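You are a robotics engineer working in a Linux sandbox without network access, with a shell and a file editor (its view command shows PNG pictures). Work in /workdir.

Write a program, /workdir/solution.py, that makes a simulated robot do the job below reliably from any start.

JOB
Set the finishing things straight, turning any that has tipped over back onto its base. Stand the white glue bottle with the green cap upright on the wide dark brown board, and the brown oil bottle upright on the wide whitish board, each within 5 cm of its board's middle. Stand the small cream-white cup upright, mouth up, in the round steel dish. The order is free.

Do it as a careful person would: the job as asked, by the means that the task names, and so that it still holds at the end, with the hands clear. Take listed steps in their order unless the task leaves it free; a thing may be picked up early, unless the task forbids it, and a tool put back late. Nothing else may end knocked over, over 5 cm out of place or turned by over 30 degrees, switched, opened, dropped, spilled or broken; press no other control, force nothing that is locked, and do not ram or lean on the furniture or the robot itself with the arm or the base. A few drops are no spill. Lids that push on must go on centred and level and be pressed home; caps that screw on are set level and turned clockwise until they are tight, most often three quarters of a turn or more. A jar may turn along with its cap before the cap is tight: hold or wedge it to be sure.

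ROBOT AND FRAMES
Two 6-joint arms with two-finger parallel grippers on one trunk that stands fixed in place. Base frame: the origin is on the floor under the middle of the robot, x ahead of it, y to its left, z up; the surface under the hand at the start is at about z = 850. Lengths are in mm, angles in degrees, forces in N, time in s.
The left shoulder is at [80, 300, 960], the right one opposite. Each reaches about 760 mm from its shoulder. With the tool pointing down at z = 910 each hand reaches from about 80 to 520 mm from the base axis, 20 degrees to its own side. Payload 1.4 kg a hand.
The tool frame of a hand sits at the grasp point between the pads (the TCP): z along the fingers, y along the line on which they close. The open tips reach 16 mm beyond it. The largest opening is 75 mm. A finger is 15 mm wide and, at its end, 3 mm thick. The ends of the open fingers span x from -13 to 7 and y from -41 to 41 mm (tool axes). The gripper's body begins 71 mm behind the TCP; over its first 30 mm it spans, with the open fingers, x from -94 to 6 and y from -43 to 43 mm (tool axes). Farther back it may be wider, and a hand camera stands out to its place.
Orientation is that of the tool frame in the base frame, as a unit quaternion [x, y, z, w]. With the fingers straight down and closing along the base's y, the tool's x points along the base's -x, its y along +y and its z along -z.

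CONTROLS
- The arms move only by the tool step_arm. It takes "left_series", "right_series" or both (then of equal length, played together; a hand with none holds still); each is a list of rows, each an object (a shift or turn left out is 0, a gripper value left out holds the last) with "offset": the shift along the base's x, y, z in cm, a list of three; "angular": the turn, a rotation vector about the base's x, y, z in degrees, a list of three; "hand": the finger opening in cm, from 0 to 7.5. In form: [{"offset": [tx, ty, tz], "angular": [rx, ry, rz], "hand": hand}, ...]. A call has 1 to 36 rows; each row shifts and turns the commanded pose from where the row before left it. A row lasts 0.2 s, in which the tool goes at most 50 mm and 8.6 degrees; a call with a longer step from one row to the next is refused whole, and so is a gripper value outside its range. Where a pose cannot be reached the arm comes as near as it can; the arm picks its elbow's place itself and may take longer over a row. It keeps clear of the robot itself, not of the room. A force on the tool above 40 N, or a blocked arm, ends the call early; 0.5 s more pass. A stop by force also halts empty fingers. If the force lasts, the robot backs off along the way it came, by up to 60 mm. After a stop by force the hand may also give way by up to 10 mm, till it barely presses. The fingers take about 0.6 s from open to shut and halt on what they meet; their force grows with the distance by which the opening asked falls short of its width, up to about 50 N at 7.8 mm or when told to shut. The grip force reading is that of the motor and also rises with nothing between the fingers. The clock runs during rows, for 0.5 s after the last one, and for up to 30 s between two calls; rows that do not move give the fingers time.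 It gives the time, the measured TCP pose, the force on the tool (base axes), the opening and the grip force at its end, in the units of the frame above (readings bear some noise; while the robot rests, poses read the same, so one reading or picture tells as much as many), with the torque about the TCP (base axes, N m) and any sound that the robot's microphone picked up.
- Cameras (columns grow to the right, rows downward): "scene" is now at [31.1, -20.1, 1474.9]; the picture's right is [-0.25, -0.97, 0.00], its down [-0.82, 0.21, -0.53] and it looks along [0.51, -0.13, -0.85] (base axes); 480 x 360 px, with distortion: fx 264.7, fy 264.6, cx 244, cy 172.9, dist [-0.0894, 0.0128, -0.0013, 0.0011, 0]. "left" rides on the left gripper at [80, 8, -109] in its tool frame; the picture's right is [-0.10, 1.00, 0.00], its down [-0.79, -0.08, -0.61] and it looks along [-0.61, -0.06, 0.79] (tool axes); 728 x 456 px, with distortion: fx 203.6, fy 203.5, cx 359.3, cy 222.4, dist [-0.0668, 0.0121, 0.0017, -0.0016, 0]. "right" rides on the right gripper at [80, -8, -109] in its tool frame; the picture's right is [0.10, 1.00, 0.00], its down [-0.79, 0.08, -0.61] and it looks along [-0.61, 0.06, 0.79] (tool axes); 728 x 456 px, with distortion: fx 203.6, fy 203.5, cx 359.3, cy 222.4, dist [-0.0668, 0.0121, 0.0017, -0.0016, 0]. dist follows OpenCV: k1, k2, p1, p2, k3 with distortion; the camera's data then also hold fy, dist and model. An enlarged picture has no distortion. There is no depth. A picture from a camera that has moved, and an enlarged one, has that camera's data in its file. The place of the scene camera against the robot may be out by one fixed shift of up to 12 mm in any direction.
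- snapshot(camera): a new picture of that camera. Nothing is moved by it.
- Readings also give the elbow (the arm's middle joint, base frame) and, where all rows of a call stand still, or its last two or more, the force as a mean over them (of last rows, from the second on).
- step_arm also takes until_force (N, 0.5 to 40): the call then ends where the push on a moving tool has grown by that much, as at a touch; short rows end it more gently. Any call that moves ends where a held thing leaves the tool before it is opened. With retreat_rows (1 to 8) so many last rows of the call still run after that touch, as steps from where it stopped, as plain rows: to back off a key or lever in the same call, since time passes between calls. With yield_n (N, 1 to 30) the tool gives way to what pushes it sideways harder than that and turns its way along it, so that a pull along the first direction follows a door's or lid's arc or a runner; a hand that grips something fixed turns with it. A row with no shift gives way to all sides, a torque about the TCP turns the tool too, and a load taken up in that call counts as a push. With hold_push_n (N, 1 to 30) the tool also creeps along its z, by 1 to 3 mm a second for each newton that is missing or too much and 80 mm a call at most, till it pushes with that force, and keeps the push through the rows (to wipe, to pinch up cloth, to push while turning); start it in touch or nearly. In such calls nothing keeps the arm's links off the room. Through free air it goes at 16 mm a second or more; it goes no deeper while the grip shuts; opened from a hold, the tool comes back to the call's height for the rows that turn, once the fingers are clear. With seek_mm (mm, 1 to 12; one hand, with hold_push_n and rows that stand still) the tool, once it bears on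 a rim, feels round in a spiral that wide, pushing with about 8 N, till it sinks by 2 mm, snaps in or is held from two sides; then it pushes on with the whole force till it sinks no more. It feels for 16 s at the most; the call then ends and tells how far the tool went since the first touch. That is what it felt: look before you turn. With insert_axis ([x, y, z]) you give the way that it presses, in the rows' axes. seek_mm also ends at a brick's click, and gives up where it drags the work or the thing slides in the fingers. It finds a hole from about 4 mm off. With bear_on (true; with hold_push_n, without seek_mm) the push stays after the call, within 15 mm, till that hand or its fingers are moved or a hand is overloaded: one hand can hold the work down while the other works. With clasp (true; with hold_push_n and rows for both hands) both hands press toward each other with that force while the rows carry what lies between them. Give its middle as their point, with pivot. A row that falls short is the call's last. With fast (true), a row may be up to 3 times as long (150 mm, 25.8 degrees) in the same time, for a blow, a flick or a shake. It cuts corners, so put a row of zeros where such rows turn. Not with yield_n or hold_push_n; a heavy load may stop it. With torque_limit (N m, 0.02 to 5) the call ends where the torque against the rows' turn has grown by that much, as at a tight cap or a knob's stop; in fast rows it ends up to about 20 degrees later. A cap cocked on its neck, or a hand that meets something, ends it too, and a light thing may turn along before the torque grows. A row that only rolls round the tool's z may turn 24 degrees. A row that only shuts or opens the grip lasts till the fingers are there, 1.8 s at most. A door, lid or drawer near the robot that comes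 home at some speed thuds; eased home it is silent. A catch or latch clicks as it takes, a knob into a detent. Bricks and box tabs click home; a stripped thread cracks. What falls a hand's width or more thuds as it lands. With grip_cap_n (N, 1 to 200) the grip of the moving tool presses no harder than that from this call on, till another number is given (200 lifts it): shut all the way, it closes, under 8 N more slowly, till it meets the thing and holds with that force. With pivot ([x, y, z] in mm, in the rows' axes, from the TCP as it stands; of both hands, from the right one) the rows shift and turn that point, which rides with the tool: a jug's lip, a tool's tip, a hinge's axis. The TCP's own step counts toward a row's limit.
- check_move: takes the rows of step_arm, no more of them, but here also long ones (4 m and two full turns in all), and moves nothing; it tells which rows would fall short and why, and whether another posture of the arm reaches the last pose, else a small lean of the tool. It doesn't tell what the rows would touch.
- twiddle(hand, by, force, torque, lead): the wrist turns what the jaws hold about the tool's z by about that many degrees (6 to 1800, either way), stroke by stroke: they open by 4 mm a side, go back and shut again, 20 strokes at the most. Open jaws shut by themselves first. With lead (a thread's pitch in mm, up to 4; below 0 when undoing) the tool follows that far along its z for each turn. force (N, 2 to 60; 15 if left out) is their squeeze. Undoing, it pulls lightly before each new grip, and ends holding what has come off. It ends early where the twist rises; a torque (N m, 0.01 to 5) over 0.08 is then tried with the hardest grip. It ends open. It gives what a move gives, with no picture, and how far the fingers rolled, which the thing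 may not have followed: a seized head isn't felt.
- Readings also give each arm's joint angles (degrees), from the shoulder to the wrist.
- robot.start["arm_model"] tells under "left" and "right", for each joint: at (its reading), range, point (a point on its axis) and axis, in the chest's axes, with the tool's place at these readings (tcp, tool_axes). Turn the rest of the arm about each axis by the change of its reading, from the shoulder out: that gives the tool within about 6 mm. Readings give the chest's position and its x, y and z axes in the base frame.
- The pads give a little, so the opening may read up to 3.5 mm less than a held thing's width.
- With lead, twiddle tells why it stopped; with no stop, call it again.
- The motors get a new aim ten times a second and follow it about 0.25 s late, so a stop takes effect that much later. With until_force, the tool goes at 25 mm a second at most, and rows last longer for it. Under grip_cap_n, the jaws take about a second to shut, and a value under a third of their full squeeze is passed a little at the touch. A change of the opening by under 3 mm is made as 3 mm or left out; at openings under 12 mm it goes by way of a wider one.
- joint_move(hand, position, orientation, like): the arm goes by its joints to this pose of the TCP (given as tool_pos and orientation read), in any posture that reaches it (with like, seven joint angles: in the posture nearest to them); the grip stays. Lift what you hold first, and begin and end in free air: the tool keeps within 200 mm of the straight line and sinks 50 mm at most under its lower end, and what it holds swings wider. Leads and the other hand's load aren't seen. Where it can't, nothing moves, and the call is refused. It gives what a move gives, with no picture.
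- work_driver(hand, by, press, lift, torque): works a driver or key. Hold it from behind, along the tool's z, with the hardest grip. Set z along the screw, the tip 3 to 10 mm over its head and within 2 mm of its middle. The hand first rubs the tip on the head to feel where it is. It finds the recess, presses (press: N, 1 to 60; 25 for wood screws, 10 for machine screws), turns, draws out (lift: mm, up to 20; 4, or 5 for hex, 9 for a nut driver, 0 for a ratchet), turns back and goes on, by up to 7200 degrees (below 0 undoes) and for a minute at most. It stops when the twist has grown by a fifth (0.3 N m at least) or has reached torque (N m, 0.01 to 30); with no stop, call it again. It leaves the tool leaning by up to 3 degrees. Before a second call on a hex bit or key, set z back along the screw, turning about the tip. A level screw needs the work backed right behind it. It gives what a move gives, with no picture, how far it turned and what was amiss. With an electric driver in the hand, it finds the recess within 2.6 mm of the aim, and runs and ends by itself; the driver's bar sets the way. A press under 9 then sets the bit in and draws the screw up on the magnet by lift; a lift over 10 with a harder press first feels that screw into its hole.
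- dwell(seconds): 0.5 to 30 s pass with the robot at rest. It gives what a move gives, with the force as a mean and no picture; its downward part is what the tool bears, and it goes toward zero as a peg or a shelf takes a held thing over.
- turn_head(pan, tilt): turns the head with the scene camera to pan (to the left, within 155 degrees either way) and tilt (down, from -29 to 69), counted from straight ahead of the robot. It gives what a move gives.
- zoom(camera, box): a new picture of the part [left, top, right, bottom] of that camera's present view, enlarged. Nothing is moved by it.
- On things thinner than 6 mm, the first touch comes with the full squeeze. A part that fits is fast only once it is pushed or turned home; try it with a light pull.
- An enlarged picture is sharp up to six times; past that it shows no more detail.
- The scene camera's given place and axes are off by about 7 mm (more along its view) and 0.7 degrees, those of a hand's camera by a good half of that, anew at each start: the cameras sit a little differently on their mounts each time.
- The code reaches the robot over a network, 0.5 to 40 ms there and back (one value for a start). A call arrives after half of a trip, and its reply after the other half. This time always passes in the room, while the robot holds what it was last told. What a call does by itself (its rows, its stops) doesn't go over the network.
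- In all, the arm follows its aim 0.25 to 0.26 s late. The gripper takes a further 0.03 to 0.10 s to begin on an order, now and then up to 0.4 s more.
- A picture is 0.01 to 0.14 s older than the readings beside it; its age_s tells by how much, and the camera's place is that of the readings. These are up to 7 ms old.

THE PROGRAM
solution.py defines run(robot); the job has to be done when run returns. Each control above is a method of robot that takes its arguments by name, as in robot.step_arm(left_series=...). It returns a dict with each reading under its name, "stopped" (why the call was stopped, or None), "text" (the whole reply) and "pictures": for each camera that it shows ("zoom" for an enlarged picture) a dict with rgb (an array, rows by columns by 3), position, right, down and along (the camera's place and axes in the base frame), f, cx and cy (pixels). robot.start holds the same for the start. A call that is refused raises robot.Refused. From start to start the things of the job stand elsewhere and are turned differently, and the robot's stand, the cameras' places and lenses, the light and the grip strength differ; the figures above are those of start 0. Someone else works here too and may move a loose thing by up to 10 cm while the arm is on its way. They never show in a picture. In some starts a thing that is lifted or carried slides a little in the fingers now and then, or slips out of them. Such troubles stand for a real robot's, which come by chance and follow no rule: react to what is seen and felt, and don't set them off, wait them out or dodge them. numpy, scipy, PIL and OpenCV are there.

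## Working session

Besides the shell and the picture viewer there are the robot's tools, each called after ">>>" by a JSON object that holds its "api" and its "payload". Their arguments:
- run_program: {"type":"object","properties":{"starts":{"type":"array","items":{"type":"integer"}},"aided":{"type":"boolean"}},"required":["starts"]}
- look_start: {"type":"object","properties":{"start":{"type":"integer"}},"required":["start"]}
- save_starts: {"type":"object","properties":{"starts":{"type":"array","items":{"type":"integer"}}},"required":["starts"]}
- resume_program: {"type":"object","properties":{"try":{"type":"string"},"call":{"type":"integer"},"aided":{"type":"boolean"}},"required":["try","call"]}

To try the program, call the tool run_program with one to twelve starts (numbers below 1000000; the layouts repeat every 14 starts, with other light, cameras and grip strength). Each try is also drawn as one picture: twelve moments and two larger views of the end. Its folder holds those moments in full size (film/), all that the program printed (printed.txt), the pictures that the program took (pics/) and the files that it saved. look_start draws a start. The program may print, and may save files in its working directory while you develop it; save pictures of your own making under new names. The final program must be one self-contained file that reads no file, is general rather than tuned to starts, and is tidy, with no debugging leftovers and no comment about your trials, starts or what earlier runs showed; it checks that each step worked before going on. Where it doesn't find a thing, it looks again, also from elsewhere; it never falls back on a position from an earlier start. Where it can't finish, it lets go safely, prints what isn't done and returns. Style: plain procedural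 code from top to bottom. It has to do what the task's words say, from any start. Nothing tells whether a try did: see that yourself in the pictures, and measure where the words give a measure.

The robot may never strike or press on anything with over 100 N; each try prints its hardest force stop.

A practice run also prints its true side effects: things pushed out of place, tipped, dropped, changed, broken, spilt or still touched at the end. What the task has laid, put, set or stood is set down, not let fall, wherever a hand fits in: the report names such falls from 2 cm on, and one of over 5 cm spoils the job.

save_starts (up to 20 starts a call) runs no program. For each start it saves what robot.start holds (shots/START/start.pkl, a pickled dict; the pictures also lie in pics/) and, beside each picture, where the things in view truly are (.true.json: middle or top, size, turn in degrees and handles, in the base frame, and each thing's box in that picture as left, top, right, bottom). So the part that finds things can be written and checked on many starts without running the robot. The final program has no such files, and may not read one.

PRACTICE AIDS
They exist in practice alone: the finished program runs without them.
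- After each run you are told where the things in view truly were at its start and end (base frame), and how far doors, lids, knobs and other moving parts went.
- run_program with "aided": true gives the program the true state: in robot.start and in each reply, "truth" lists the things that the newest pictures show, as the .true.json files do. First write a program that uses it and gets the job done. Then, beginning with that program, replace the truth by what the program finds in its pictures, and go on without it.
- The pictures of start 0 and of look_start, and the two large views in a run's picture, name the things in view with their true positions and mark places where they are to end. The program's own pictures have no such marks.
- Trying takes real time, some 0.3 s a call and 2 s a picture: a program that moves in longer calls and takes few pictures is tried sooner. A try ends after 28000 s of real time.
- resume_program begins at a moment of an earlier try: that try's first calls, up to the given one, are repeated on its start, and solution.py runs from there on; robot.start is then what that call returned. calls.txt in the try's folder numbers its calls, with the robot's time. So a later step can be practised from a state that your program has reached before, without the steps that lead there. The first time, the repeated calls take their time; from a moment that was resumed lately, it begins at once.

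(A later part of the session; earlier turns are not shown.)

>>> {"api": "run_program", "payload": {"starts": [71,72,73,74,75,76,77,78,79,80,82,84]}}

```text
start 71: the program ran to its end; ended at 710 s after 381 calls; force stops 0; side effects: none; picture: runs/013_start71/film.png
truly, at the start (base frame, mm): glue bottle middle [403.0, -228.0, 880.0], turned -10.0 degrees; walnut board middle [726.0, 75.0, 861.0], turned -98.0 degrees; oil bottle middle [564.0, 155.0, 944.0], turned -90.0 degrees; ash board middle [588.0, 295.0, 860.0], turned 167.0 degrees; oil dish middle [473.0, 27.0, 891.0], turned -85.0 degrees; spare dish top [563.0, -265.0, 864.0], turned 66.0 degrees; lid middle [389.0, -307.0, 880.0], turned -10.0 degrees; rubber stamp middle [515.0, 170.0, 889.0], turned -96.0 degrees; steel parts dish middle [563.0, -265.0, 871.0], turned 66.0 degrees; lid middle [564.0, 155.0, 1033.0], turned -90.0 degrees; tape measure middle [499.0, -106.0, 883.0], turned -94.0 degrees; duct tape middle [567.0, 40.0, 874.0], turned -90.0 degrees; oak rail middle [500.0, 620.0, 865.0], turned -90.0 degrees; middle bench drawer middle [579.0, 75.0, 695.0], slid to 0.0 (shut 0.0, open 360.0); right dowel middle [720.0, 510.0, 898.0], slid to 0.0 (shut 0.0, open 14.0); right bench drawer middle [579.0, -515.0, 695.0], slid to 0.0 (shut 0.0, open 360.0)
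truly, at the end (base frame, mm): glue bottle middle [730.0, 78.0, 956.0], turned 178.0 degrees; walnut board middle [726.0, 75.0, 861.0], turned -98.0 degrees; oil bottle middle [591.0, 296.0, 964.0], turned -71.0 degrees; ash board middle [588.0, 295.0, 860.0], turned 167.0 degrees; oil dish middle [565.0, -264.0, 887.0], turned -129.0 degrees; spare dish top [563.0, -265.0, 864.0], turned 66.0 degrees; vice screw bar middle [285.0, -800.0, 896.0], turned to 0.0 degrees (shut 0.0, open 200.0); oak rail middle [500.0, 620.0, 865.0], turned -90.0 degrees; vice jaw middle [360.0, -800.0, 920.0], slid to 0.0 (shut 0.0, open 80.0); ash offcut middle [415.0, 740.0, 862.0], turned -60.0 degrees; walnut offcut middle [480.0, 770.0, 862.0], turned -90.0 degrees; lid middle [591.0, 296.0, 1053.0], turned -71.0 degrees; steel parts dish middle [563.0, -265.0, 871.0], turned 66.0 degrees; oak stick middle [620.0, -630.0, 862.0], turned 0.0 degrees; wood shaving middle [640.0, -450.0, 852.0], turned -128.0 degrees; wood shaving middle [650.0, -520.0, 853.0], turned 8.0 degrees
truly, parts that move: middle bench drawer slides from 0 (shut) to 360 (open) mm: 0 at the start, 0 to 0 on the way, 0 at the end; right dowel slides from 0 (shut) to 14 (open) mm: 0 at the start, 0 to 0 on the way, 0 at the end; right bench drawer slides from 0 (shut) to 360 (open) mm: 0 at the start, 0 to 0 on the way, 0 at the end; vice screw bar turns from 0 (shut) to 200 (open) degrees: 0 at the start, 0 to 0 on the way, 0 at the end; vice jaw slides from 0 (shut) to 80 (open) mm: 0 at the start, 0 to 0 on the way, 0 at the end
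Trouble: the left arm was stopped: stopped in row 7 (left hand): the held thing left the tool; the commanded pose is now the measured one
Trouble: the right arm was stopped: stopped in row 7 (right hand): the held thing left the tool; the commanded pose is now the measured one
Trouble: the right hand's camera doesn't see the cup
Trouble: the right hand's camera doesn't see the cup
Trouble: the right hand's camera doesn't see the cup
Trouble: the right hand's camera doesn't see the cup
Trouble: the right hand's camera doesn't see the cup
Trouble: the right hand's camera doesn't see the cup
Trouble: the cup is no longer where it was
Both bottles and the cup stand upright on their places.

start 72: the program ran to its end; ended at 406 s after 242 calls; force stops 0; side effects: none; picture: runs/013_start72/film.png
truly, at the start (base frame, mm): glue bottle middle [491.0, -253.0, 879.0], turned -1.0 degrees; walnut board middle [769.0, -6.0, 861.0], turned -17.0 degrees; oil bottle middle [564.0, 155.0, 944.0], turned -90.0 degrees; ash board middle [695.0, 219.0, 860.0], turned 88.0 degrees; oil dish middle [473.0, 27.0, 891.0], turned -85.0 degrees; spare dish top [633.0, -257.0, 864.0], turned -79.0 degrees; lid middle [488.0, -332.0, 878.0], turned -1.0 degrees; rubber stamp middle [515.0, 170.0, 889.0], turned -96.0 degrees; tape measure middle [500.0, -110.0, 883.0], turned -90.0 degrees; steel parts dish middle [633.0, -257.0, 871.0], turned -79.0 degrees; lid middle [564.0, 155.0, 1033.0], turned -90.0 degrees; duct tape middle [567.0, 40.0, 874.0], turned -90.0 degrees; oak rail middle [500.0, 620.0, 865.0], turned -90.0 degrees; right bench drawer middle [579.0, -515.0, 695.0], slid to 0.0 (shut 0.0, open 360.0); middle bench drawer middle [579.0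, 75.0, 695.0], slid to 0.0 (shut 0.0, open 360.0); glue brush middle [770.0, -230.0, 857.0], turned -90.0 degrees
truly, at the end (base frame, mm): glue bottle middle [738.0, -17.0, 956.0], turned 38.0 degrees; walnut board middle [769.0, -6.0, 861.0], turned -17.0 degrees; oil bottle middle [696.0, 214.0, 964.0], turned -80.0 degrees; ash board middle [695.0, 219.0, 860.0], turned 89.0 degrees; oil dish middle [636.0, -258.0, 887.0], turned -158.0 degrees; spare dish top [633.0, -257.0, 864.0], turned -79.0 degrees; vice screw bar middle [285.0, -800.0, 896.0], turned to 0.0 degrees (shut 0.0, open 200.0); oak rail middle [500.0, 620.0, 865.0], turned -90.0 degrees; vice jaw middle [360.0, -800.0, 920.0], slid to 0.0 (shut 0.0, open 80.0); ash offcut middle [415.0, 740.0, 862.0], turned -60.0 degrees; walnut offcut middle [480.0, 770.0, 862.0], turned -90.0 degrees; oak stick middle [620.0, -630.0, 862.0], turned 0.0 degrees; rubber stamp middle [514.0, 170.0, 889.0], turned -97.0 degrees; wood shaving middle [640.0, -450.0, 852.0], turned -128.0 degrees; wood shaving middle [650.0, -520.0, 853.0], turned 8.0 degrees; walnut stick middle [620.0, -705.0, 862.0], turned 5.0 degrees
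truly, parts that move: right bench drawer slides from 0 (shut) to 360 (open) mm: 0 at the start, 0 to 0 on the way, 0 at the end; middle bench drawer slides from 0 (shut) to 360 (open) mm: 0 at the start, 0 to 0 on the way, 0 at the end; right dowel slides from 0 (shut) to 14 (open) mm: 0 at the start, 0 to 0 on the way, 0 at the end; vice screw bar turns from 0 (shut) to 200 (open) degrees: 0 at the start, 0 to 0 on the way, 0 at the end; vice jaw slides from 0 (shut) to 80 (open) mm: 0 at the start, 0 to 0 on the way, 0 at the end
Trouble: the cup lies otherwise than it seemed
Both bottles and the cup stand upright on their places.

start 73: the program ran to its end; ended at 306 s after 172 calls; force stops 0; side effects: none; picture: runs/013_start73/film.png
truly, at the start (base frame, mm): glue bottle middle [491.0, -253.0, 879.0], turned -1.0 degrees; walnut board middle [700.0, 10.0, 861.0], turned -82.0 degrees; oil bottle middle [564.0, 155.0, 944.0], turned -90.0 degrees; ash board middle [700.0, 280.0, 860.0], turned -96.0 degrees; oil dish middle [473.0, 27.0, 891.0], turned -85.0 degrees; spare dish top [631.0, -278.0, 864.0], turned -168.0 degrees; lid middle [488.0, -332.0, 878.0], turned -1.0 degrees; rubber stamp middle [515.0, 170.0, 889.0], turned -96.0 degrees; tape measure middle [500.0, -110.0, 883.0], turned -90.0 degrees; steel parts dish middle [631.0, -278.0, 871.0], turned -168.0 degrees; lid middle [564.0, 155.0, 1033.0], turned -90.0 degrees; duct tape middle [567.0, 40.0, 874.0], turned -90.0 degrees; oak rail middle [500.0, 620.0, 865.0], turned -90.0 degrees; wood shaving middle [650.0, -520.0, 853.0], turned 8.0 degrees; right bench drawer middle [579.0, -515.0, 695.0], slid to 0.0 (shut 0.0, open 360.0); middle bench drawer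 middle [579.0, 75.0, 695.0], slid to 0.0 (shut 0.0, open 360.0)
truly, at the end (base frame, mm): glue bottle middle [707.0, 1.0, 956.0], turned 54.0 degrees; walnut board middle [700.0, 10.0, 861.0], turned -82.0 degrees; oil bottle middle [708.0, 275.0, 964.0], turned -74.0 degrees; ash board middle [700.0, 280.0, 860.0], turned -96.0 degrees; oil dish middle [627.0, -281.0, 887.0], turned -179.0 degrees; spare dish top [631.0, -278.0, 864.0], turned -168.0 degrees; oak rail middle [500.0, 620.0, 865.0], turned -90.0 degrees; vice screw bar middle [285.0, -800.0, 896.0], turned to 0.0 degrees (shut 0.0, open 200.0); vice jaw middle [360.0, -800.0, 920.0], slid to 0.0 (shut 0.0, open 80.0); ash offcut middle [415.0, 740.0, 862.0], turned -60.0 degrees; walnut offcut middle [480.0, 770.0, 862.0], turned -90.0 degrees; oak stick middle [620.0, -630.0, 862.0], turned 0.0 degrees; wood shaving middle [640.0, -450.0, 852.0], turned -128.0 degrees; wood shaving middle [650.0, -520.0, 853.0], turned 8.0 degrees; rubber stamp middle [515.0, 170.0, 889.0], turned -96.0 degrees; walnut stick middle [620.0, -705.0, 862.0], turned 5.0 degrees
truly, parts that move: right bench drawer slides from 0 (shut) to 360 (open) mm: 0 at the start, 0 to 0 on the way, 0 at the end; middle bench drawer slides from 0 (shut) to 360 (open) mm: 0 at the start, 0 to 0 on the way, 0 at the end; vice screw bar turns from 0 (shut) to 200 (open) degrees: 0 at the start, 0 to 0 on the way, 0 at the end; vice jaw slides from 0 (shut) to 80 (open) mm: 0 at the start, 0 to 0 on the way, 0 at the end; right dowel slides from 0 (shut) to 14 (open) mm: 0 at the start, 0 to 0 on the way, 0 at the end
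Both bottles and the cup stand upright on their places.

start 74: the program ran to its end; ended at 302 s after 165 calls; force stops 0; side effects: none; picture: runs/013_start74/film.png
truly, at the start (base frame, mm): glue bottle middle [441.0, -253.0, 879.0], turned -1.0 degrees; walnut board middle [650.0, 10.0, 861.0], turned -82.0 degrees; oil bottle middle [514.0, 155.0, 944.0], turned -90.0 degrees; ash board middle [646.0, 303.0, 860.0], turned 90.0 degrees; oil dish middle [423.0, 27.0, 891.0], turned -85.0 degrees; spare dish top [572.0, -327.0, 864.0], turned 157.0 degrees; lid middle [438.0, -332.0, 878.0], turned -1.0 degrees; rubber stamp middle [465.0, 170.0, 889.0], turned -96.0 degrees; tape measure middle [450.0, -110.0, 883.0], turned -90.0 degrees; lid middle [514.0, 155.0, 1033.0], turned -90.0 degrees; steel parts dish middle [572.0, -327.0, 871.0], turned 157.0 degrees; duct tape middle [517.0, 40.0, 874.0], turned -90.0 degrees; middle bench drawer middle [529.0, 75.0, 695.0], slid to 0.0 (shut 0.0, open 360.0); oak rail middle [450.0, 620.0, 865.0], turned -90.0 degrees; right dowel middle [670.0, 510.0, 898.0], slid to 0.0 (shut 0.0, open 14.0); right bench drawer middle [529.0, -515.0, 695.0], slid to 0.0 (shut 0.0, open 360.0)
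truly, at the end (base frame, mm): glue bottle middle [658.0, 8.0, 956.0], turned 61.0 degrees; walnut board middle [650.0, 10.0, 861.0], turned -82.0 degrees; oil bottle middle [645.0, 302.0, 964.0], turned -68.0 degrees; ash board middle [646.0, 303.0, 860.0], turned 90.0 degrees; oil dish middle [574.0, -329.0, 887.0], turned 175.0 degrees; spare dish top [572.0, -327.0, 864.0], turned 157.0 degrees; oak rail middle [450.0, 620.0, 865.0], turned -90.0 degrees; ash offcut middle [365.0, 740.0, 862.0], turned -60.0 degrees; vice screw bar middle [235.0, -800.0, 896.0], turned to 0.0 degrees (shut 0.0, open 200.0); vice jaw middle [310.0, -800.0, 920.0], slid to 0.0 (shut 0.0, open 80.0); walnut offcut middle [430.0, 770.0, 862.0], turned -90.0 degrees; wood shaving middle [590.0, -450.0, 852.0], turned -128.0 degrees; oak stick middle [570.0, -630.0, 862.0], turned 0.0 degrees; wood shaving middle [600.0, -520.0, 853.0], turned 8.0 degrees; steel parts dish middle [572.0, -327.0, 871.0], turned 157.0 degrees; walnut stick middle [570.0, -705.0, 862.0], turned 5.0 degrees
truly, parts that move: middle bench drawer slides from 0 (shut) to 360 (open) mm: 0 at the start, 0 to 0 on the way, 0 at the end; right dowel slides from 0 (shut) to 14 (open) mm: 0 at the start, 0 to 0 on the way, 0 at the end; right bench drawer slides from 0 (shut) to 360 (open) mm: 0 at the start, 0 to 0 on the way, 0 at the end; vice jaw slides from 0 (shut) to 80 (open) mm: 0 at the start, 0 to 0 on the way, 0 at the end; vice screw bar turns from 0 (shut) to 200 (open) degrees: 0 at the start, 0 to 0 on the way, 0 at the end
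Both bottles and the cup stand upright on their places.

start 75: the program ran to its end; ended at 324 s after 180 calls; force stops 0; side effects: none; picture: runs/013_start75/film.png
truly, at the start (base frame, mm): glue bottle middle [346.0, -210.0, 880.0], turned -9.0 degrees; walnut board middle [650.0, 10.0, 861.0], turned -82.0 degrees; oil bottle middle [514.0, 155.0, 944.0], turned -90.0 degrees; ash board middle [555.0, 364.0, 860.0], turned 4.0 degrees; oil dish middle [423.0, 27.0, 891.0], turned -85.0 degrees; spare dish top [517.0, -256.0, 864.0], turned 9.0 degrees; lid middle [333.0, -288.0, 880.0], turned -9.0 degrees; steel parts dish middle [517.0, -256.0, 871.0], turned 9.0 degrees; rubber stamp middle [465.0, 170.0, 889.0], turned -96.0 degrees; tape measure middle [450.0, -110.0, 883.0], turned -90.0 degrees; lid middle [514.0, 155.0, 1033.0], turned -90.0 degrees; duct tape middle [517.0, 40.0, 874.0], turned -90.0 degrees; wood shaving middle [600.0, -520.0, 853.0], turned 8.0 degrees; right bench drawer middle [529.0, -515.0, 695.0], slid to 0.0 (shut 0.0, open 360.0); wood shaving middle [650.0, -490.0, 854.0], turned -146.0 degrees; oak rail middle [450.0, 620.0, 865.0], turned -90.0 degrees
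truly, at the end (base frame, mm): glue bottle middle [655.0, 17.0, 956.0], turned -146.0 degrees; walnut board middle [650.0, 10.0, 861.0], turned -82.0 degrees; oil bottle middle [559.0, 362.0, 964.0], turned -64.0 degrees; ash board middle [555.0, 364.0, 860.0], turned 4.0 degrees; oil dish middle [519.0, -257.0, 887.0], turned -166.0 degrees; spare dish top [517.0, -256.0, 864.0], turned 9.0 degrees; oak rail middle [450.0, 620.0, 865.0], turned -90.0 degrees; vice jaw middle [310.0, -800.0, 920.0], slid to 0.0 (shut 0.0, open 80.0); vice screw bar middle [235.0, -800.0, 896.0], turned to 0.0 degrees (shut 0.0, open 200.0); lid middle [559.0, 362.0, 1053.0], turned -64.0 degrees; wood shaving middle [590.0, -450.0, 852.0], turned -128.0 degrees; oak stick middle [570.0, -630.0, 862.0], turned 0.0 degrees; wood shaving middle [600.0, -520.0, 853.0], turned 8.0 degrees; steel parts dish middle [517.0, -256.0, 871.0], turned 9.0 degrees; walnut stick middle [570.0, -705.0, 862.0], turned 5.0 degrees; rubber stamp middle [464.0, 171.0, 889.0], turned -97.0 degrees
truly, parts that move: right bench drawer slides from 0 (shut) to 360 (open) mm: 0 at the start, 0 to 0 on the way, 0 at the end; middle bench drawer slides from 0 (shut) to 360 (open) mm: 0 at the start, 0 to 0 on the way, 0 at the end; right dowel slides from 0 (shut) to 14 (open) mm: 0 at the start, 0 to 0 on the way, 0 at the end; vice screw bar turns from 0 (shut) to 200 (open) degrees: 0 at the start, 0 to 0 on the way, 0 at the end; vice jaw slides from 0 (shut) to 80 (open) mm: 0 at the start, 0 to 0 on the way, 0 at the end; left dowel slides from 0 (shut) to 14 (open) mm: 0 at the start, 0 to 0 on the way, 0 at the end
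Both bottles and the cup stand upright on their places.

start 76: the program ran to its end; ended at 482 s after 300 calls; force stops 0; side effects: none; picture: runs/013_start76/film.png
truly, at the start (base frame, mm): glue bottle middle [541.0, -303.0, 879.0], turned -1.0 degrees; walnut board middle [757.0, -33.0, 861.0], turned -83.0 degrees; oil bottle middle [614.0, 105.0, 944.0], turned -90.0 degrees; ash board middle [687.0, 249.0, 860.0], turned -14.0 degrees; oil dish middle [523.0, -23.0, 891.0], turned -85.0 degrees; spare dish top [690.0, -296.0, 864.0], turned -23.0 degrees; rubber stamp middle [565.0, 120.0, 889.0], turned -96.0 degrees; lid middle [538.0, -382.0, 878.0], turned -1.0 degrees; oak rail middle [550.0, 570.0, 865.0], turned -90.0 degrees; lid middle [614.0, 105.0, 1033.0], turned -90.0 degrees; right bench drawer middle [629.0, -565.0, 695.0], slid to 0.0 (shut 0.0, open 360.0); oak stick middle [670.0, -680.0, 862.0], turned 0.0 degrees; duct tape middle [617.0, -10.0, 874.0], turned -90.0 degrees; ash offcut middle [465.0, 690.0, 862.0], turned -60.0 degrees; right dowel middle [770.0, 460.0, 898.0], slid to 0.0 (shut 0.0, open 14.0); middle bench drawer middle [629.0, 25.0, 695.0], slid to 0.0 (shut 0.0, open 360.0)
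truly, at the end (base frame, mm): glue bottle middle [749.0, -28.0, 956.0], turned 52.0 degrees; walnut board middle [757.0, -33.0, 861.0], turned -83.0 degrees; oil bottle middle [690.0, 253.0, 964.0], turned -80.0 degrees; ash board middle [687.0, 249.0, 860.0], turned -14.0 degrees; oil dish middle [695.0, -298.0, 887.0], turned -170.0 degrees; spare dish top [690.0, -296.0, 864.0], turned -23.0 degrees; ash offcut middle [465.0, 690.0, 862.0], turned -60.0 degrees; oak rail middle [550.0, 570.0, 865.0], turned -90.0 degrees; vice screw bar middle [335.0, -850.0, 896.0], turned to 0.0 degrees (shut 0.0, open 200.0); walnut offcut middle [530.0, 720.0, 862.0], turned -90.0 degrees
truly, parts that move: right bench drawer slides from 0 (shut) to 360 (open) mm: 0 at the start, 0 to 0 on the way, 0 at the end; right dowel slides from 0 (shut) to 14 (open) mm: 0 at the start, 0 to 0 on the way, 0 at the end; middle bench drawer slides from 0 (shut) to 360 (open) mm: 0 at the start, 0 to 0 on the way, 0 at the end; left bench drawer slides from 0 (shut) to 360 (open) mm: 0 at the start, 0 to 0 on the way, 0 at the end; vice jaw slides from 0 (shut) to 80 (open) mm: 0 at the start, 0 to 0 on the way, 0 at the end; vice screw bar turns from 0 (shut) to 200 (open) degrees: 0 at the start, 0 to 0 on the way, 0 at the end
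Trouble: the right arm was stopped: stopped in row 6 (right hand): the held thing left the tool; the commanded pose is now the measured one
Both bottles and the cup stand upright on their places.

start 77: the program ran to its end; ended at 395 s after 230 calls; force stops 0; side effects: none; picture: runs/013_start77/film.png
truly, at the start (base frame, mm): glue bottle middle [491.0, -253.0, 879.0], turned -1.0 degrees; walnut board middle [714.0, 8.0, 861.0], turned -91.0 degrees; oil bottle middle [564.0, 155.0, 944.0], turned -90.0 degrees; ash board middle [696.0, 321.0, 860.0], turned 95.0 degrees; oil dish middle [473.0, 27.0, 891.0], turned -85.0 degrees; spare dish top [600.0, -285.0, 864.0], turned 124.0 degrees; lid middle [488.0, -332.0, 878.0], turned -1.0 degrees; rubber stamp middle [515.0, 170.0, 889.0], turned -96.0 degrees; steel parts dish middle [600.0, -285.0, 871.0], turned 124.0 degrees; tape measure middle [500.0, -110.0, 883.0], turned -90.0 degrees; lid middle [564.0, 155.0, 1033.0], turned -90.0 degrees; duct tape middle [567.0, 40.0, 874.0], turned -90.0 degrees; wood shaving middle [650.0, -520.0, 853.0], turned 8.0 degrees; oak rail middle [500.0, 620.0, 865.0], turned -90.0 degrees; right bench drawer middle [579.0, -515.0, 695.0], slid to 0.0 (shut 0.0, open 360.0); middle bench drawer middle [579.0, 75.0, 695.0], slid to 0.0 (shut 0.0, open 360.0)
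truly, at the end (base frame, mm): glue bottle middle [718.0, -2.0, 956.0], turned 40.0 degrees; walnut board middle [714.0, 8.0, 861.0], turned -91.0 degrees; oil bottle middle [706.0, 315.0, 964.0], turned -70.0 degrees; ash board middle [696.0, 321.0, 860.0], turned 95.0 degrees; oil dish middle [604.0, -285.0, 887.0], turned -144.0 degrees; spare dish top [600.0, -285.0, 864.0], turned 125.0 degrees; vice screw bar middle [285.0, -800.0, 896.0], turned to 0.0 degrees (shut 0.0, open 200.0); oak rail middle [500.0, 620.0, 865.0], turned -90.0 degrees; vice jaw middle [360.0, -800.0, 920.0], slid to 0.0 (shut 0.0, open 80.0); ash offcut middle [415.0, 740.0, 862.0], turned -60.0 degrees; walnut offcut middle [480.0, 770.0, 862.0], turned -90.0 degrees; oak stick middle [620.0, -630.0, 862.0], turned 0.0 degrees; rubber stamp middle [514.0, 171.0, 889.0], turned -97.0 degrees; wood shaving middle [640.0, -450.0, 852.0], turned -128.0 degrees; wood shaving middle [650.0, -520.0, 853.0], turned 8.0 degrees
truly, parts that move: right bench drawer slides from 0 (shut) to 360 (open) mm: 0 at the start, 0 to 0 on the way, 0 at the end; middle bench drawer slides from 0 (shut) to 360 (open) mm: 0 at the start, 0 to 0 on the way, 0 at the end; right dowel slides from 0 (shut) to 14 (open) mm: 0 at the start, 0 to 0 on the way, 0 at the end; vice jaw slides from 0 (shut) to 80 (open) mm: 0 at the start, 0 to 0 on the way, 0 at the end; vice screw bar turns from 0 (shut) to 200 (open) degrees: 0 at the start, 0 to 0 on the way, 0 at the end
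Trouble: the left arm was stopped: stopped in row 7 (left hand): the held thing left the tool; the commanded pose is now the measured one
Both bottles and the cup stand upright on their places.

start 78: the program ran to its end; ended at 413 s after 226 calls; force stops 0; side effects: none; picture: runs/013_start78/film.png
truly, at the start (base frame, mm): glue bottle middle [491.0, -253.0, 879.0], turned -1.0 degrees; walnut board middle [700.0, 10.0, 861.0], turned -82.0 degrees; oil bottle middle [564.0, 155.0, 944.0], turned -90.0 degrees; ash board middle [674.0, 273.0, 860.0], turned 87.0 degrees; oil dish middle [473.0, 27.0, 891.0], turned -85.0 degrees; spare dish top [617.0, -261.0, 864.0], turned 117.0 degrees; rubber stamp middle [515.0, 170.0, 889.0], turned -96.0 degrees; lid middle [488.0, -332.0, 878.0], turned -1.0 degrees; lid middle [564.0, 155.0, 1033.0], turned -90.0 degrees; vice jaw middle [360.0, -800.0, 920.0], slid to 0.0 (shut 0.0, open 80.0); oak stick middle [620.0, -630.0, 862.0], turned 0.0 degrees; right bench drawer middle [579.0, -515.0, 695.0], slid to 0.0 (shut 0.0, open 360.0); duct tape middle [567.0, 40.0, 874.0], turned -90.0 degrees; oak rail middle [500.0, 620.0, 865.0], turned -90.0 degrees; walnut stick middle [620.0, -705.0, 862.0], turned 5.0 degrees; middle bench drawer middle [579.0, 75.0, 695.0], slid to 0.0 (shut 0.0, open 360.0)
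truly, at the end (base frame, mm): glue bottle middle [707.0, 12.0, 956.0], turned 52.0 degrees; walnut board middle [700.0, 10.0, 861.0], turned -82.0 degrees; oil bottle middle [683.0, 272.0, 964.0], turned 110.0 degrees; ash board middle [674.0, 273.0, 860.0], turned 87.0 degrees; oil dish middle [613.0, -263.0, 887.0], turned -168.0 degrees; spare dish top [617.0, -261.0, 864.0], turned 117.0 degrees; oak rail middle [500.0, 620.0, 865.0], turned -90.0 degrees; vice screw bar middle [285.0, -800.0, 896.0], turned to 0.0 degrees (shut 0.0, open 200.0); vice jaw middle [360.0, -800.0, 920.0], slid to 0.0 (shut 0.0, open 80.0); ash offcut middle [415.0, 740.0, 862.0], turned -60.0 degrees; walnut offcut middle [480.0, 770.0, 862.0], turned -90.0 degrees; rubber stamp middle [503.0, 179.0, 889.0], turned -111.0 degrees; oak stick middle [620.0, -630.0, 862.0], turned 0.0 degrees; wood shaving middle [640.0, -450.0, 852.0], turned -128.0 degrees; wood shaving middle [650.0, -520.0, 853.0], turned 8.0 degrees
truly, parts that move: vice jaw slides from 0 (shut) to 80 (open) mm: 0 at the start, 0 to 0 on the way, 0 at the end; right bench drawer slides from 0 (shut) to 360 (open) mm: 0 at the start, 0 to 0 on the way, 0 at the end; middle bench drawer slides from 0 (shut) to 360 (open) mm: 0 at the start, 0 to 0 on the way, 0 at the end; right dowel slides from 0 (shut) to 14 (open) mm: 0 at the start, 0 to 0 on the way, 0 at the end; vice screw bar turns from 0 (shut) to 200 (open) degrees: 0 at the start, 0 to 0 on the way, 0 at the end
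Trouble: the left arm was stopped: stopped in row 8 (left hand): the held thing left the tool; the commanded pose is now the measured one
Trouble: no grip on the oil bottle leads to its place
Both bottles and the cup stand upright on their places.

start 79: the program ran to its end; ended at 650 s after 347 calls; force stops 0; side effects: none; picture: runs/013_start79/film.png
truly, at the start (base frame, mm): glue bottle middle [541.0, -303.0, 879.0], turned -1.0 degrees; walnut board middle [742.0, -60.0, 861.0], turned -90.0 degrees; oil bottle middle [614.0, 105.0, 944.0], turned -90.0 degrees; ash board middle [746.0, 255.0, 860.0], turned 86.0 degrees; oil dish middle [523.0, -23.0, 891.0], turned -85.0 degrees; spare dish top [669.0, -339.0, 864.0], turned -61.0 degrees; rubber stamp middle [565.0, 120.0, 889.0], turned -96.0 degrees; lid middle [538.0, -382.0, 878.0], turned -1.0 degrees; oak rail middle [550.0, 570.0, 865.0], turned -90.0 degrees; vice screw bar middle [335.0, -850.0, 896.0], turned to 0.0 degrees (shut 0.0, open 200.0); vice jaw middle [410.0, -850.0, 920.0], slid to 0.0 (shut 0.0, open 80.0); lid middle [614.0, 105.0, 1033.0], turned -90.0 degrees; right bench drawer middle [629.0, -565.0, 695.0], slid to 0.0 (shut 0.0, open 360.0); oak stick middle [670.0, -680.0, 862.0], turned 0.0 degrees; duct tape middle [617.0, -10.0, 874.0], turned -90.0 degrees; ash offcut middle [465.0, 690.0, 862.0], turned -60.0 degrees
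truly, at the end (base frame, mm): glue bottle middle [724.0, -68.0, 956.0], turned 37.0 degrees; walnut board middle [742.0, -60.0, 861.0], turned -90.0 degrees; oil bottle middle [750.0, 254.0, 964.0], turned -82.0 degrees; ash board middle [746.0, 255.0, 860.0], turned 86.0 degrees; oil dish middle [666.0, -343.0, 887.0], turned 167.0 degrees; spare dish top [669.0, -339.0, 864.0], turned -61.0 degrees; ash offcut middle [465.0, 690.0, 862.0], turned -60.0 degrees; oak rail middle [550.0, 570.0, 865.0], turned -90.0 degrees; vice screw bar middle [335.0, -850.0, 896.0], turned to 0.0 degrees (shut 0.0, open 200.0); vice jaw middle [410.0, -850.0, 920.0], slid to 0.0 (shut 0.0, open 80.0); walnut offcut middle [530.0, 720.0, 862.0], turned -90.0 degrees
truly, parts that move: vice screw bar turns from 0 (shut) to 200 (open) degrees: 0 at the start, 0 to 0 on the way, 0 at the end; vice jaw slides from 0 (shut) to 80 (open) mm: 0 at the start, 0 to 0 on the way, 0 at the end; right bench drawer slides from 0 (shut) to 360 (open) mm: 0 at the start, 0 to 0 on the way, 0 at the end; right dowel slides from 0 (shut) to 14 (open) mm: 0 at the start, 0 to 0 on the way, 0 at the end; middle bench drawer slides from 0 (shut) to 360 (open) mm: 0 at the start, 0 to 0 on the way, 0 at the end; left bench drawer slides from 0 (shut) to 360 (open) mm: 0 at the start, 0 to 0 on the way, 0 at the end
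Trouble: the left arm was stopped: stopped in row 8 (left hand): the held thing left the tool; the commanded pose is now the measured one
Trouble: the right arm was stopped: stopped in row 10 (right hand): the held thing left the tool; the commanded pose is now the measured one
Trouble: the right arm was stopped: stopped in row 8 (right hand): the held thing left the tool; the commanded pose is now the measured one
Trouble: the glue bottle doesn't stay over its place
Trouble: the right arm was stopped: stopped in row 7 (right hand): the held thing left the tool; the commanded pose is now the measured one
Both bottles and the cup stand upright on their places.

start 80: the program ran to its end; ended at 300 s after 176 calls; force stops 0; side effects: none; picture: runs/013_start80/film.png
truly, at the start (base frame, mm): glue bottle middle [441.0, -303.0, 879.0], turned -1.0 degrees; walnut board middle [725.0, -98.0, 861.0], turned -177.0 degrees; oil bottle middle [514.0, 105.0, 944.0], turned -90.0 degrees; ash board middle [560.0, 234.0, 860.0], turned 6.0 degrees; oil dish middle [423.0, -23.0, 891.0], turned -85.0 degrees; spare dish top [564.0, -344.0, 864.0], turned -158.0 degrees; rubber stamp middle [465.0, 120.0, 889.0], turned -96.0 degrees; lid middle [438.0, -382.0, 878.0], turned -1.0 degrees; oak rail middle [450.0, 570.0, 865.0], turned -90.0 degrees; lid middle [514.0, 105.0, 1033.0], turned -90.0 degrees; right bench drawer middle [529.0, -565.0, 695.0], slid to 0.0 (shut 0.0, open 360.0); oak stick middle [570.0, -680.0, 862.0], turned 0.0 degrees; vice jaw middle [310.0, -850.0, 920.0], slid to 0.0 (shut 0.0, open 80.0); vice screw bar middle [235.0, -850.0, 896.0], turned to 0.0 degrees (shut 0.0, open 200.0); right dowel middle [670.0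, 460.0, 898.0], slid to 0.0 (shut 0.0, open 14.0); steel parts dish middle [564.0, -344.0, 871.0], turned -158.0 degrees
truly, at the end (base frame, mm): glue bottle middle [731.0, -84.0, 956.0], turned 31.0 degrees; walnut board middle [725.0, -98.0, 861.0], turned -177.0 degrees; oil bottle middle [564.0, 230.0, 964.0], turned -76.0 degrees; ash board middle [560.0, 234.0, 860.0], turned 6.0 degrees; oil dish middle [563.0, -345.0, 887.0], turned -165.0 degrees; spare dish top [564.0, -344.0, 864.0], turned -158.0 degrees; oak rail middle [450.0, 570.0, 865.0], turned -90.0 degrees; ash offcut middle [365.0, 690.0, 862.0], turned -60.0 degrees; walnut offcut middle [430.0, 720.0, 862.0], turned -90.0 degrees; vice screw bar middle [235.0, -850.0, 896.0], turned to 0.0 degrees (shut 0.0, open 200.0); vice jaw middle [310.0, -850.0, 920.0], slid to 0.0 (shut 0.0, open 80.0); wood shaving middle [590.0, -500.0, 852.0], turned -128.0 degrees; steel parts dish middle [564.0, -344.0, 871.0], turned -158.0 degrees; wood shaving middle [600.0, -570.0, 853.0], turned 8.0 degrees; oak stick middle [570.0, -680.0, 862.0], turned 0.0 degrees; tape measure middle [450.0, -160.0, 883.0], turned -90.0 degrees
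truly, parts that move: right bench drawer slides from 0 (shut) to 360 (open) mm: 0 at the start, 0 to 0 on the way, 0 at the end; vice jaw slides from 0 (shut) to 80 (open) mm: 0 at the start, 0 to 0 on the way, 0 at the end; vice screw bar turns from 0 (shut) to 200 (open) degrees: 0 at the start, 0 to 0 on the way, 0 at the end; right dowel slides from 0 (shut) to 14 (open) mm: 0 at the start, 0 to 0 on the way, 0 at the end; middle bench drawer slides from 0 (shut) to 360 (open) mm: 0 at the start, 0 to 0 on the way, 0 at the end; left bench drawer slides from 0 (shut) to 360 (open) mm: 0 at the start, 0 to 0 on the way, 0 at the end
Both bottles and the cup stand upright on their places.

start 82: the program ran to its end; ended at 380 s after 204 calls; force stops 0; side effects: none; picture: runs/013_start82/film.png
truly, at the start (base frame, mm): glue bottle middle [441.0, -303.0, 879.0], turned -1.0 degrees; walnut board middle [661.0, -37.0, 861.0], turned 91.0 degrees; oil bottle middle [514.0, 105.0, 944.0], turned -90.0 degrees; ash board middle [620.0, 224.0, 860.0], turned 90.0 degrees; oil dish middle [423.0, -23.0, 891.0], turned -85.0 degrees; spare dish top [549.0, -390.0, 864.0], turned 87.0 degrees; rubber stamp middle [465.0, 120.0, 889.0], turned -96.0 degrees; lid middle [438.0, -382.0, 878.0], turned -1.0 degrees; lid middle [514.0, 105.0, 1033.0], turned -90.0 degrees; oak rail middle [450.0, 570.0, 865.0], turned -90.0 degrees; wood shaving middle [590.0, -500.0, 852.0], turned -128.0 degrees; steel parts dish middle [549.0, -390.0, 871.0], turned 87.0 degrees; right bench drawer middle [529.0, -565.0, 695.0], slid to 0.0 (shut 0.0, open 360.0); oak stick middle [570.0, -680.0, 862.0], turned 0.0 degrees; right dowel middle [670.0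, 460.0, 898.0], slid to 0.0 (shut 0.0, open 14.0); duct tape middle [517.0, -10.0, 874.0], turned -90.0 degrees
truly, at the end (base frame, mm): glue bottle middle [667.0, -35.0, 956.0], turned 18.0 degrees; walnut board middle [661.0, -37.0, 861.0], turned 91.0 degrees; oil bottle middle [624.0, 222.0, 964.0], turned -73.0 degrees; ash board middle [620.0, 224.0, 860.0], turned 90.0 degrees; oil dish middle [551.0, -393.0, 887.0], turned -164.0 degrees; spare dish top [549.0, -390.0, 864.0], turned 87.0 degrees; oak rail middle [450.0, 570.0, 865.0], turned -90.0 degrees; ash offcut middle [365.0, 690.0, 862.0], turned -60.0 degrees; walnut offcut middle [430.0, 720.0, 862.0], turned -90.0 degrees; steel parts dish middle [549.0, -390.0, 871.0], turned 87.0 degrees; wood shaving middle [590.0, -500.0, 852.0], turned -128.0 degrees; vice jaw middle [310.0, -850.0, 920.0], slid to 0.0 (shut 0.0, open 80.0); vice screw bar middle [235.0, -850.0, 896.0], turned to 0.0 degrees (shut 0.0, open 200.0); wood shaving middle [600.0, -570.0, 853.0], turned 8.0 degrees; oak stick middle [570.0, -680.0, 862.0], turned 0.0 degrees; tape measure middle [450.0, -160.0, 883.0], turned -90.0 degrees
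truly, parts that move: right bench drawer slides from 0 (shut) to 360 (open) mm: 0 at the start, 0 to 0 on the way, 0 at the end; right dowel slides from 0 (shut) to 14 (open) mm: 0 at the start, 0 to 0 on the way, 0 at the end; middle bench drawer slides from 0 (shut) to 360 (open) mm: 0 at the start, 0 to 0 on the way, 0 at the end; vice jaw slides from 0 (shut) to 80 (open) mm: 0 at the start, 0 to 0 on the way, 0 at the end; vice screw bar turns from 0 (shut) to 200 (open) degrees: 0 at the start, 0 to 0 on the way, 0 at the end; left bench drawer slides from 0 (shut) to 360 (open) mm: 0 at the start, 0 to 0 on the way, 0 at the end
Trouble: the right arm was stopped: stopped in row 6 (right hand): the held thing left the tool; the commanded pose is now the measured one
Both bottles and the cup stand upright on their places.

start 84: the program ran to its end; ended at 297 s after 171 calls; force stops 0; side effects: none; picture: runs/013_start84/film.png
truly, at the start (base frame, mm): glue bottle middle [347.0, -272.0, 880.0], turned -17.0 degrees; walnut board middle [714.0, -91.0, 861.0], turned 179.0 degrees; oil bottle middle [514.0, 105.0, 944.0], turned -90.0 degrees; ash board middle [596.0, 229.0, 860.0], turned -5.0 degrees; oil dish middle [423.0, -23.0, 891.0], turned -85.0 degrees; lid middle [323.0, -348.0, 880.0], turned -17.0 degrees; steel parts dish middle [513.0, -377.0, 871.0], turned 128.0 degrees; tape measure middle [450.0, -160.0, 883.0], turned -90.0 degrees; rubber stamp middle [465.0, 120.0, 889.0], turned -96.0 degrees; lid middle [514.0, 105.0, 1033.0], turned -90.0 degrees; oak rail middle [450.0, 570.0, 865.0], turned -90.0 degrees; wood shaving middle [590.0, -500.0, 852.0], turned -128.0 degrees; duct tape middle [517.0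, -10.0, 874.0], turned -90.0 degrees; right dowel middle [670.0, 460.0, 898.0], slid to 0.0 (shut 0.0, open 14.0); glue brush middle [720.0, -280.0, 857.0], turned -90.0 degrees; wood shaving middle [600.0, -570.0, 853.0], turned 8.0 degrees
truly, at the end (base frame, mm): glue bottle middle [719.0, -90.0, 956.0], turned -163.0 degrees; walnut board middle [714.0, -91.0, 861.0], turned 179.0 degrees; oil bottle middle [600.0, 224.0, 964.0], turned -75.0 degrees; ash board middle [596.0, 229.0, 860.0], turned -5.0 degrees; oil dish middle [515.0, -379.0, 887.0], turned -178.0 degrees; spare dish top [513.0, -377.0, 864.0], turned 128.0 degrees; oak rail middle [450.0, 570.0, 865.0], turned -90.0 degrees; ash offcut middle [365.0, 690.0, 862.0], turned -60.0 degrees; steel parts dish middle [513.0, -377.0, 871.0], turned 128.0 degrees; walnut offcut middle [430.0, 720.0, 862.0], turned -90.0 degrees; vice jaw middle [310.0, -850.0, 920.0], slid to 0.0 (shut 0.0, open 80.0); vice screw bar middle [235.0, -850.0, 896.0], turned to 0.0 degrees (shut 0.0, open 200.0); wood shaving middle [590.0, -500.0, 852.0], turned -128.0 degrees; wood shaving middle [600.0, -570.0, 853.0], turned 8.0 degrees; oak stick middle [570.0, -680.0, 862.0], turned 0.0 degrees; tape measure middle [450.0, -160.0, 883.0], turned -90.0 degrees
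truly, parts that move: right dowel slides from 0 (shut) to 14 (open) mm: 0 at the start, 0 to 0 on the way, 0 at the end; middle bench drawer slides from 0 (shut) to 360 (open) mm: 0 at the start, 0 to 0 on the way, 0 at the end; vice jaw slides from 0 (shut) to 80 (open) mm: 0 at the start, 0 to 0 on the way, 0 at the end; vice screw bar turns from 0 (shut) to 200 (open) degrees: 0 at the start, 0 to 0 on the way, 0 at the end; right bench drawer slides from 0 (shut) to 360 (open) mm: 0 at the start, 0 to 0 on the way, 0 at the end; left bench drawer slides from 0 (shut) to 360 (open) mm: 0 at the start, 0 to 0 on the way, 0 at the end
Both bottles and the cup stand upright on their places.
```

View /workdir/runs/013_start71/film.png

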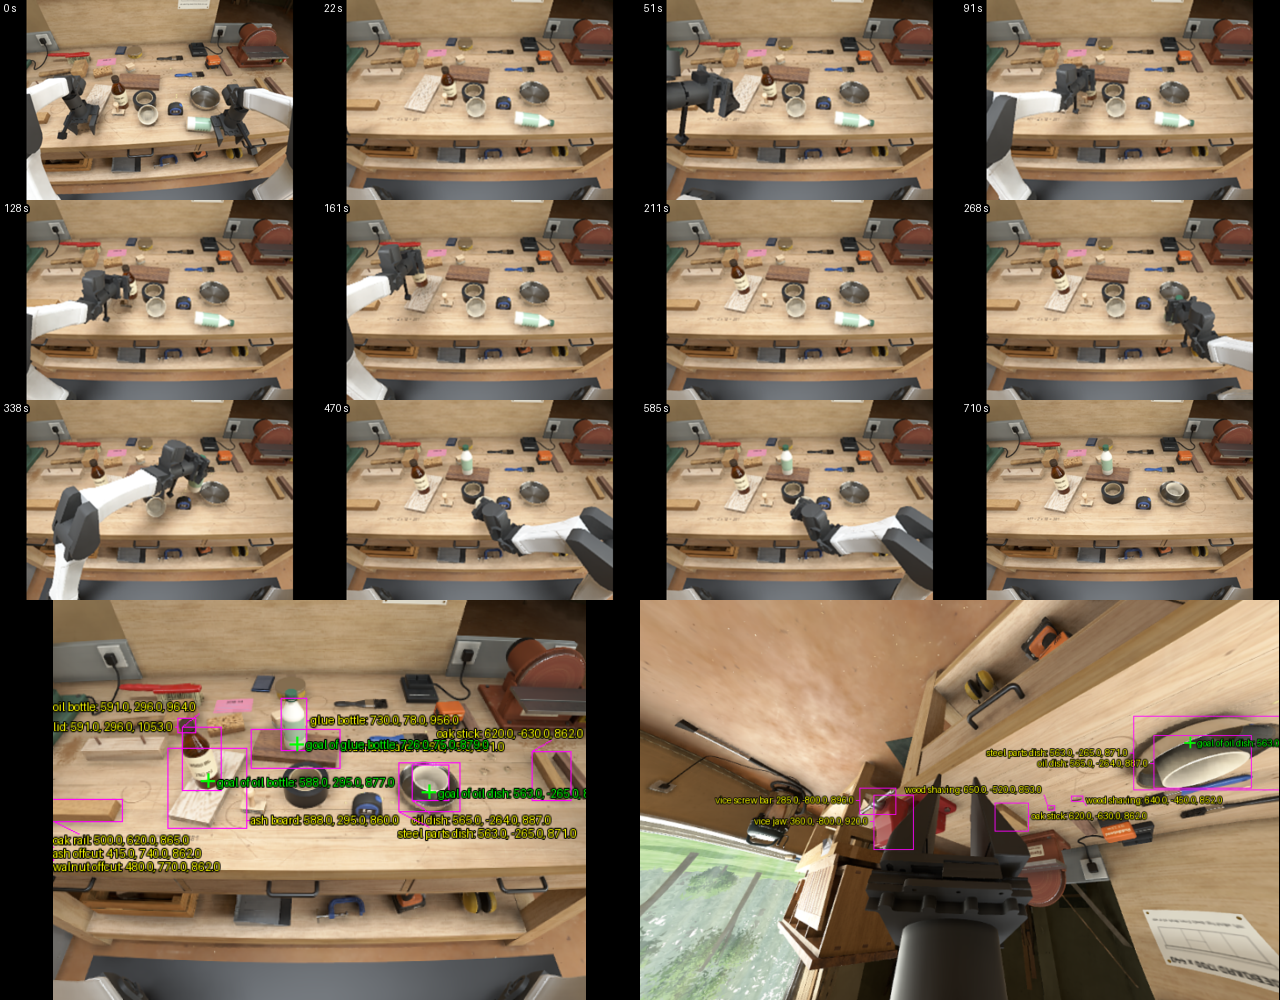

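```bash
cd /workdir; cp solution.py dev/final_013.py; ls runs/013_start71 runs/013_start71/film; ls runs/013_start71/pics | wc -l; grep -v step_arm runs/013_start71/calls.txt | cut -c1-110 | awk 'NR>20' | head -130
```

```text
runs/013_start71:
calls.txt
film
film.png
pics
printed.txt
solution.py

runs/013_start71/film:
00_0s.png
01_22s.png
02_51s.png
03_91s.png
04_128s.png
05_161s.png
06_211s.png
07_268s.png
08_338s.png
09_470s.png
10_585s.png
11_710s.png
216
35 69.4 s zoom
36 69.6 s snapshot
39 74.6 s snapshot
42 78.0 s snapshot
61 106.1 s zoom
64 115.5 s zoom
65 117.3 s zoom
68 128.0 s zoom
69 129.0 s zoom
70 129.1 s snapshot
74 135.7 s snapshot
79 141.5 s snapshot
90 156.5 s snapshot
95 164.8 s snapshot
96 165.6 s zoom
113 184.0 s snapshot
119 197.8 s zoom
122 217.7 s zoom
123 217.9 s snapshot
125 221.8 s snapshot
127 224.0 s snapshot
134 234.8 s snapshot
139 250.1 s snapshot
140 250.9 s zoom
157 269.4 s snapshot
163 283.4 s zoom
164 284.2 s zoom
168 304.1 s zoom
169 304.3 s snapshot
171 308.1 s snapshot
174 311.5 s snapshot
187 329.2 s snapshot
191 343.5 s snapshot
192 344.4 s zoom
202 356.9 s snapshot
209 374.1 s zoom
210 374.8 s zoom
213 385.7 s zoom
214 385.9 s snapshot
217 390.5 s snapshot
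222 396.2 s snapshot
238 416.7 s zoom
239 419.1 s zoom
240 419.9 s zoom
243 428.9 s zoom
247 441.5 s zoom
248 442.3 s snapshot
251 447.8 s zoom
255 459.1 s zoom
259 470.6 s zoom
260 471.5 s snapshot
263 476.9 s zoom
267 487.9 s zoom
271 499.1 s zoom
272 499.9 s snapshot
275 505.3 s zoom
279 516.5 s zoom
283 527.6 s zoom
284 528.4 s snapshot
287 533.6 s zoom
291 544.3 s zoom
295 555.5 s zoom
296 556.4 s zoom
297 557.0 s snapshot
300 562.2 s zoom
304 573.1 s zoom
308 585.3 s zoom
309 585.5 s snapshot
312 591.1 s zoom
316 602.1 s zoom
320 613.8 s zoom
321 614.6 s zoom
324 618.7 s zoom
328 629.5 s zoom
331 639.3 s zoom
332 639.5 s snapshot
333 641.3 s snapshot
337 646.0 s snapshot
349 661.5 s snapshot
355 675.3 s snapshot
356 676.0 s zoom
357 676.2 s snapshot
373 695.5 s snapshot
379 708.1 s zoom
380 709.1 s zoom
381 710.1 s zoom
```

```bash
cd /workdir; ls runs/013_start71/pics | grep png | sed -n '55,108p' | tr '\n' ' '; sed -n '225,240p' runs/013_start71/calls.txt | cut -c1-200; cat dev/mont.py
```

```text
224_left.png 225_zoom.png 236_left.png 243_zoom.png 244_zoom.png 248_zoom.png 249_right.png 252_right.png 257_right.png 274_zoom.png 275_zoom.png 277_zoom.png 280_zoom.png 285_zoom.png 286_right.png 289_zoom.png 293_zoom.png 298_zoom.png 299_right.png 302_zoom.png 306_zoom.png 311_zoom.png 312_right.png 315_zoom.png 319_zoom.png 324_zoom.png 325_right.png 328_zoom.png 332_zoom.png 337_zoom.png 338_zoom.png 339_right.png 342_zoom.png 346_zoom.png 351_zoom.png 352_right.png 355_zoom.png 359_zoom.png 363_zoom.png 364_zoom.png 368_zoom.png 372_zoom.png 375_zoom.png 376_right.png 377_right.png 381_right.png 394_right.png 400_right.png 401_zoom.png 402_right.png 419_right.png 425_zoom.png 426_zoom.png 427_zoom.png 225 400.3 s step_arm
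226 401.5 s step_arm
227 402.6 s step_arm
228 404.3 s step_arm
229 405.4 s step_arm
230 406.5 s step_arm
231 407.7 s step_arm
232 408.8 s step_arm
233 409.9 s step_arm
234 411.6 s step_arm
235 413.3 s step_arm
236 414.4 s step_arm
237 416.7 s step_arm
238 416.7 s zoom
239 419.1 s zoom
240 419.9 s zoom
import pickle,cv2,numpy as np,sys
def mont(starts,out,cam='scene',scale=1.5,cols=2):
    ims=[]
    for s in starts:
        d=pickle.load(open(f'shots/{s}/start.pkl','rb'))
        im=cv2.resize(d['pictures'][cam]['rgb'][:,:,::-1].copy(),None,fx=scale,fy=scale,interpolation=cv2.INTER_CUBIC)
        cv2.putText(im,str(s),(5,25),0,1,(0,255,255),2)
        ims.append(im)
    while len(ims)%cols: ims.append(ims[0]*0)
    cv2.imwrite(out,np.vstack([np.hstack(ims[i:i+cols]) for i in range(0,len(ims),cols)]))
if __name__=='__main__':
    mont([0,1,2,3],'dev/m0.png',scale=1.8)
    mont([4,5,6,7],'dev/m1.png',scale=1.8)
    mont([8,9,10,12],'dev/m2.png',scale=1.8)
```

```bash
cd /workdir; python - <<'E'
import cv2,numpy as np
d='runs/013_start71/pics/'
ims=[]
for n in ['249_right','252_right','257_right','280_zoom','286_right','299_right','312_right','364_zoom','376_right']:
    im=cv2.imread(d+n+'.png'); im=cv2.resize(im,(600,376)); cv2.putText(im,n,(5,25),0,0.8,(0,255,255),2); ims.append(im)
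cv2.imwrite('dev/t.png',np.vstack([np.hstack(ims[i:i+3]) for i in (0,3,6)]))
E
```

```text
(no output)
```

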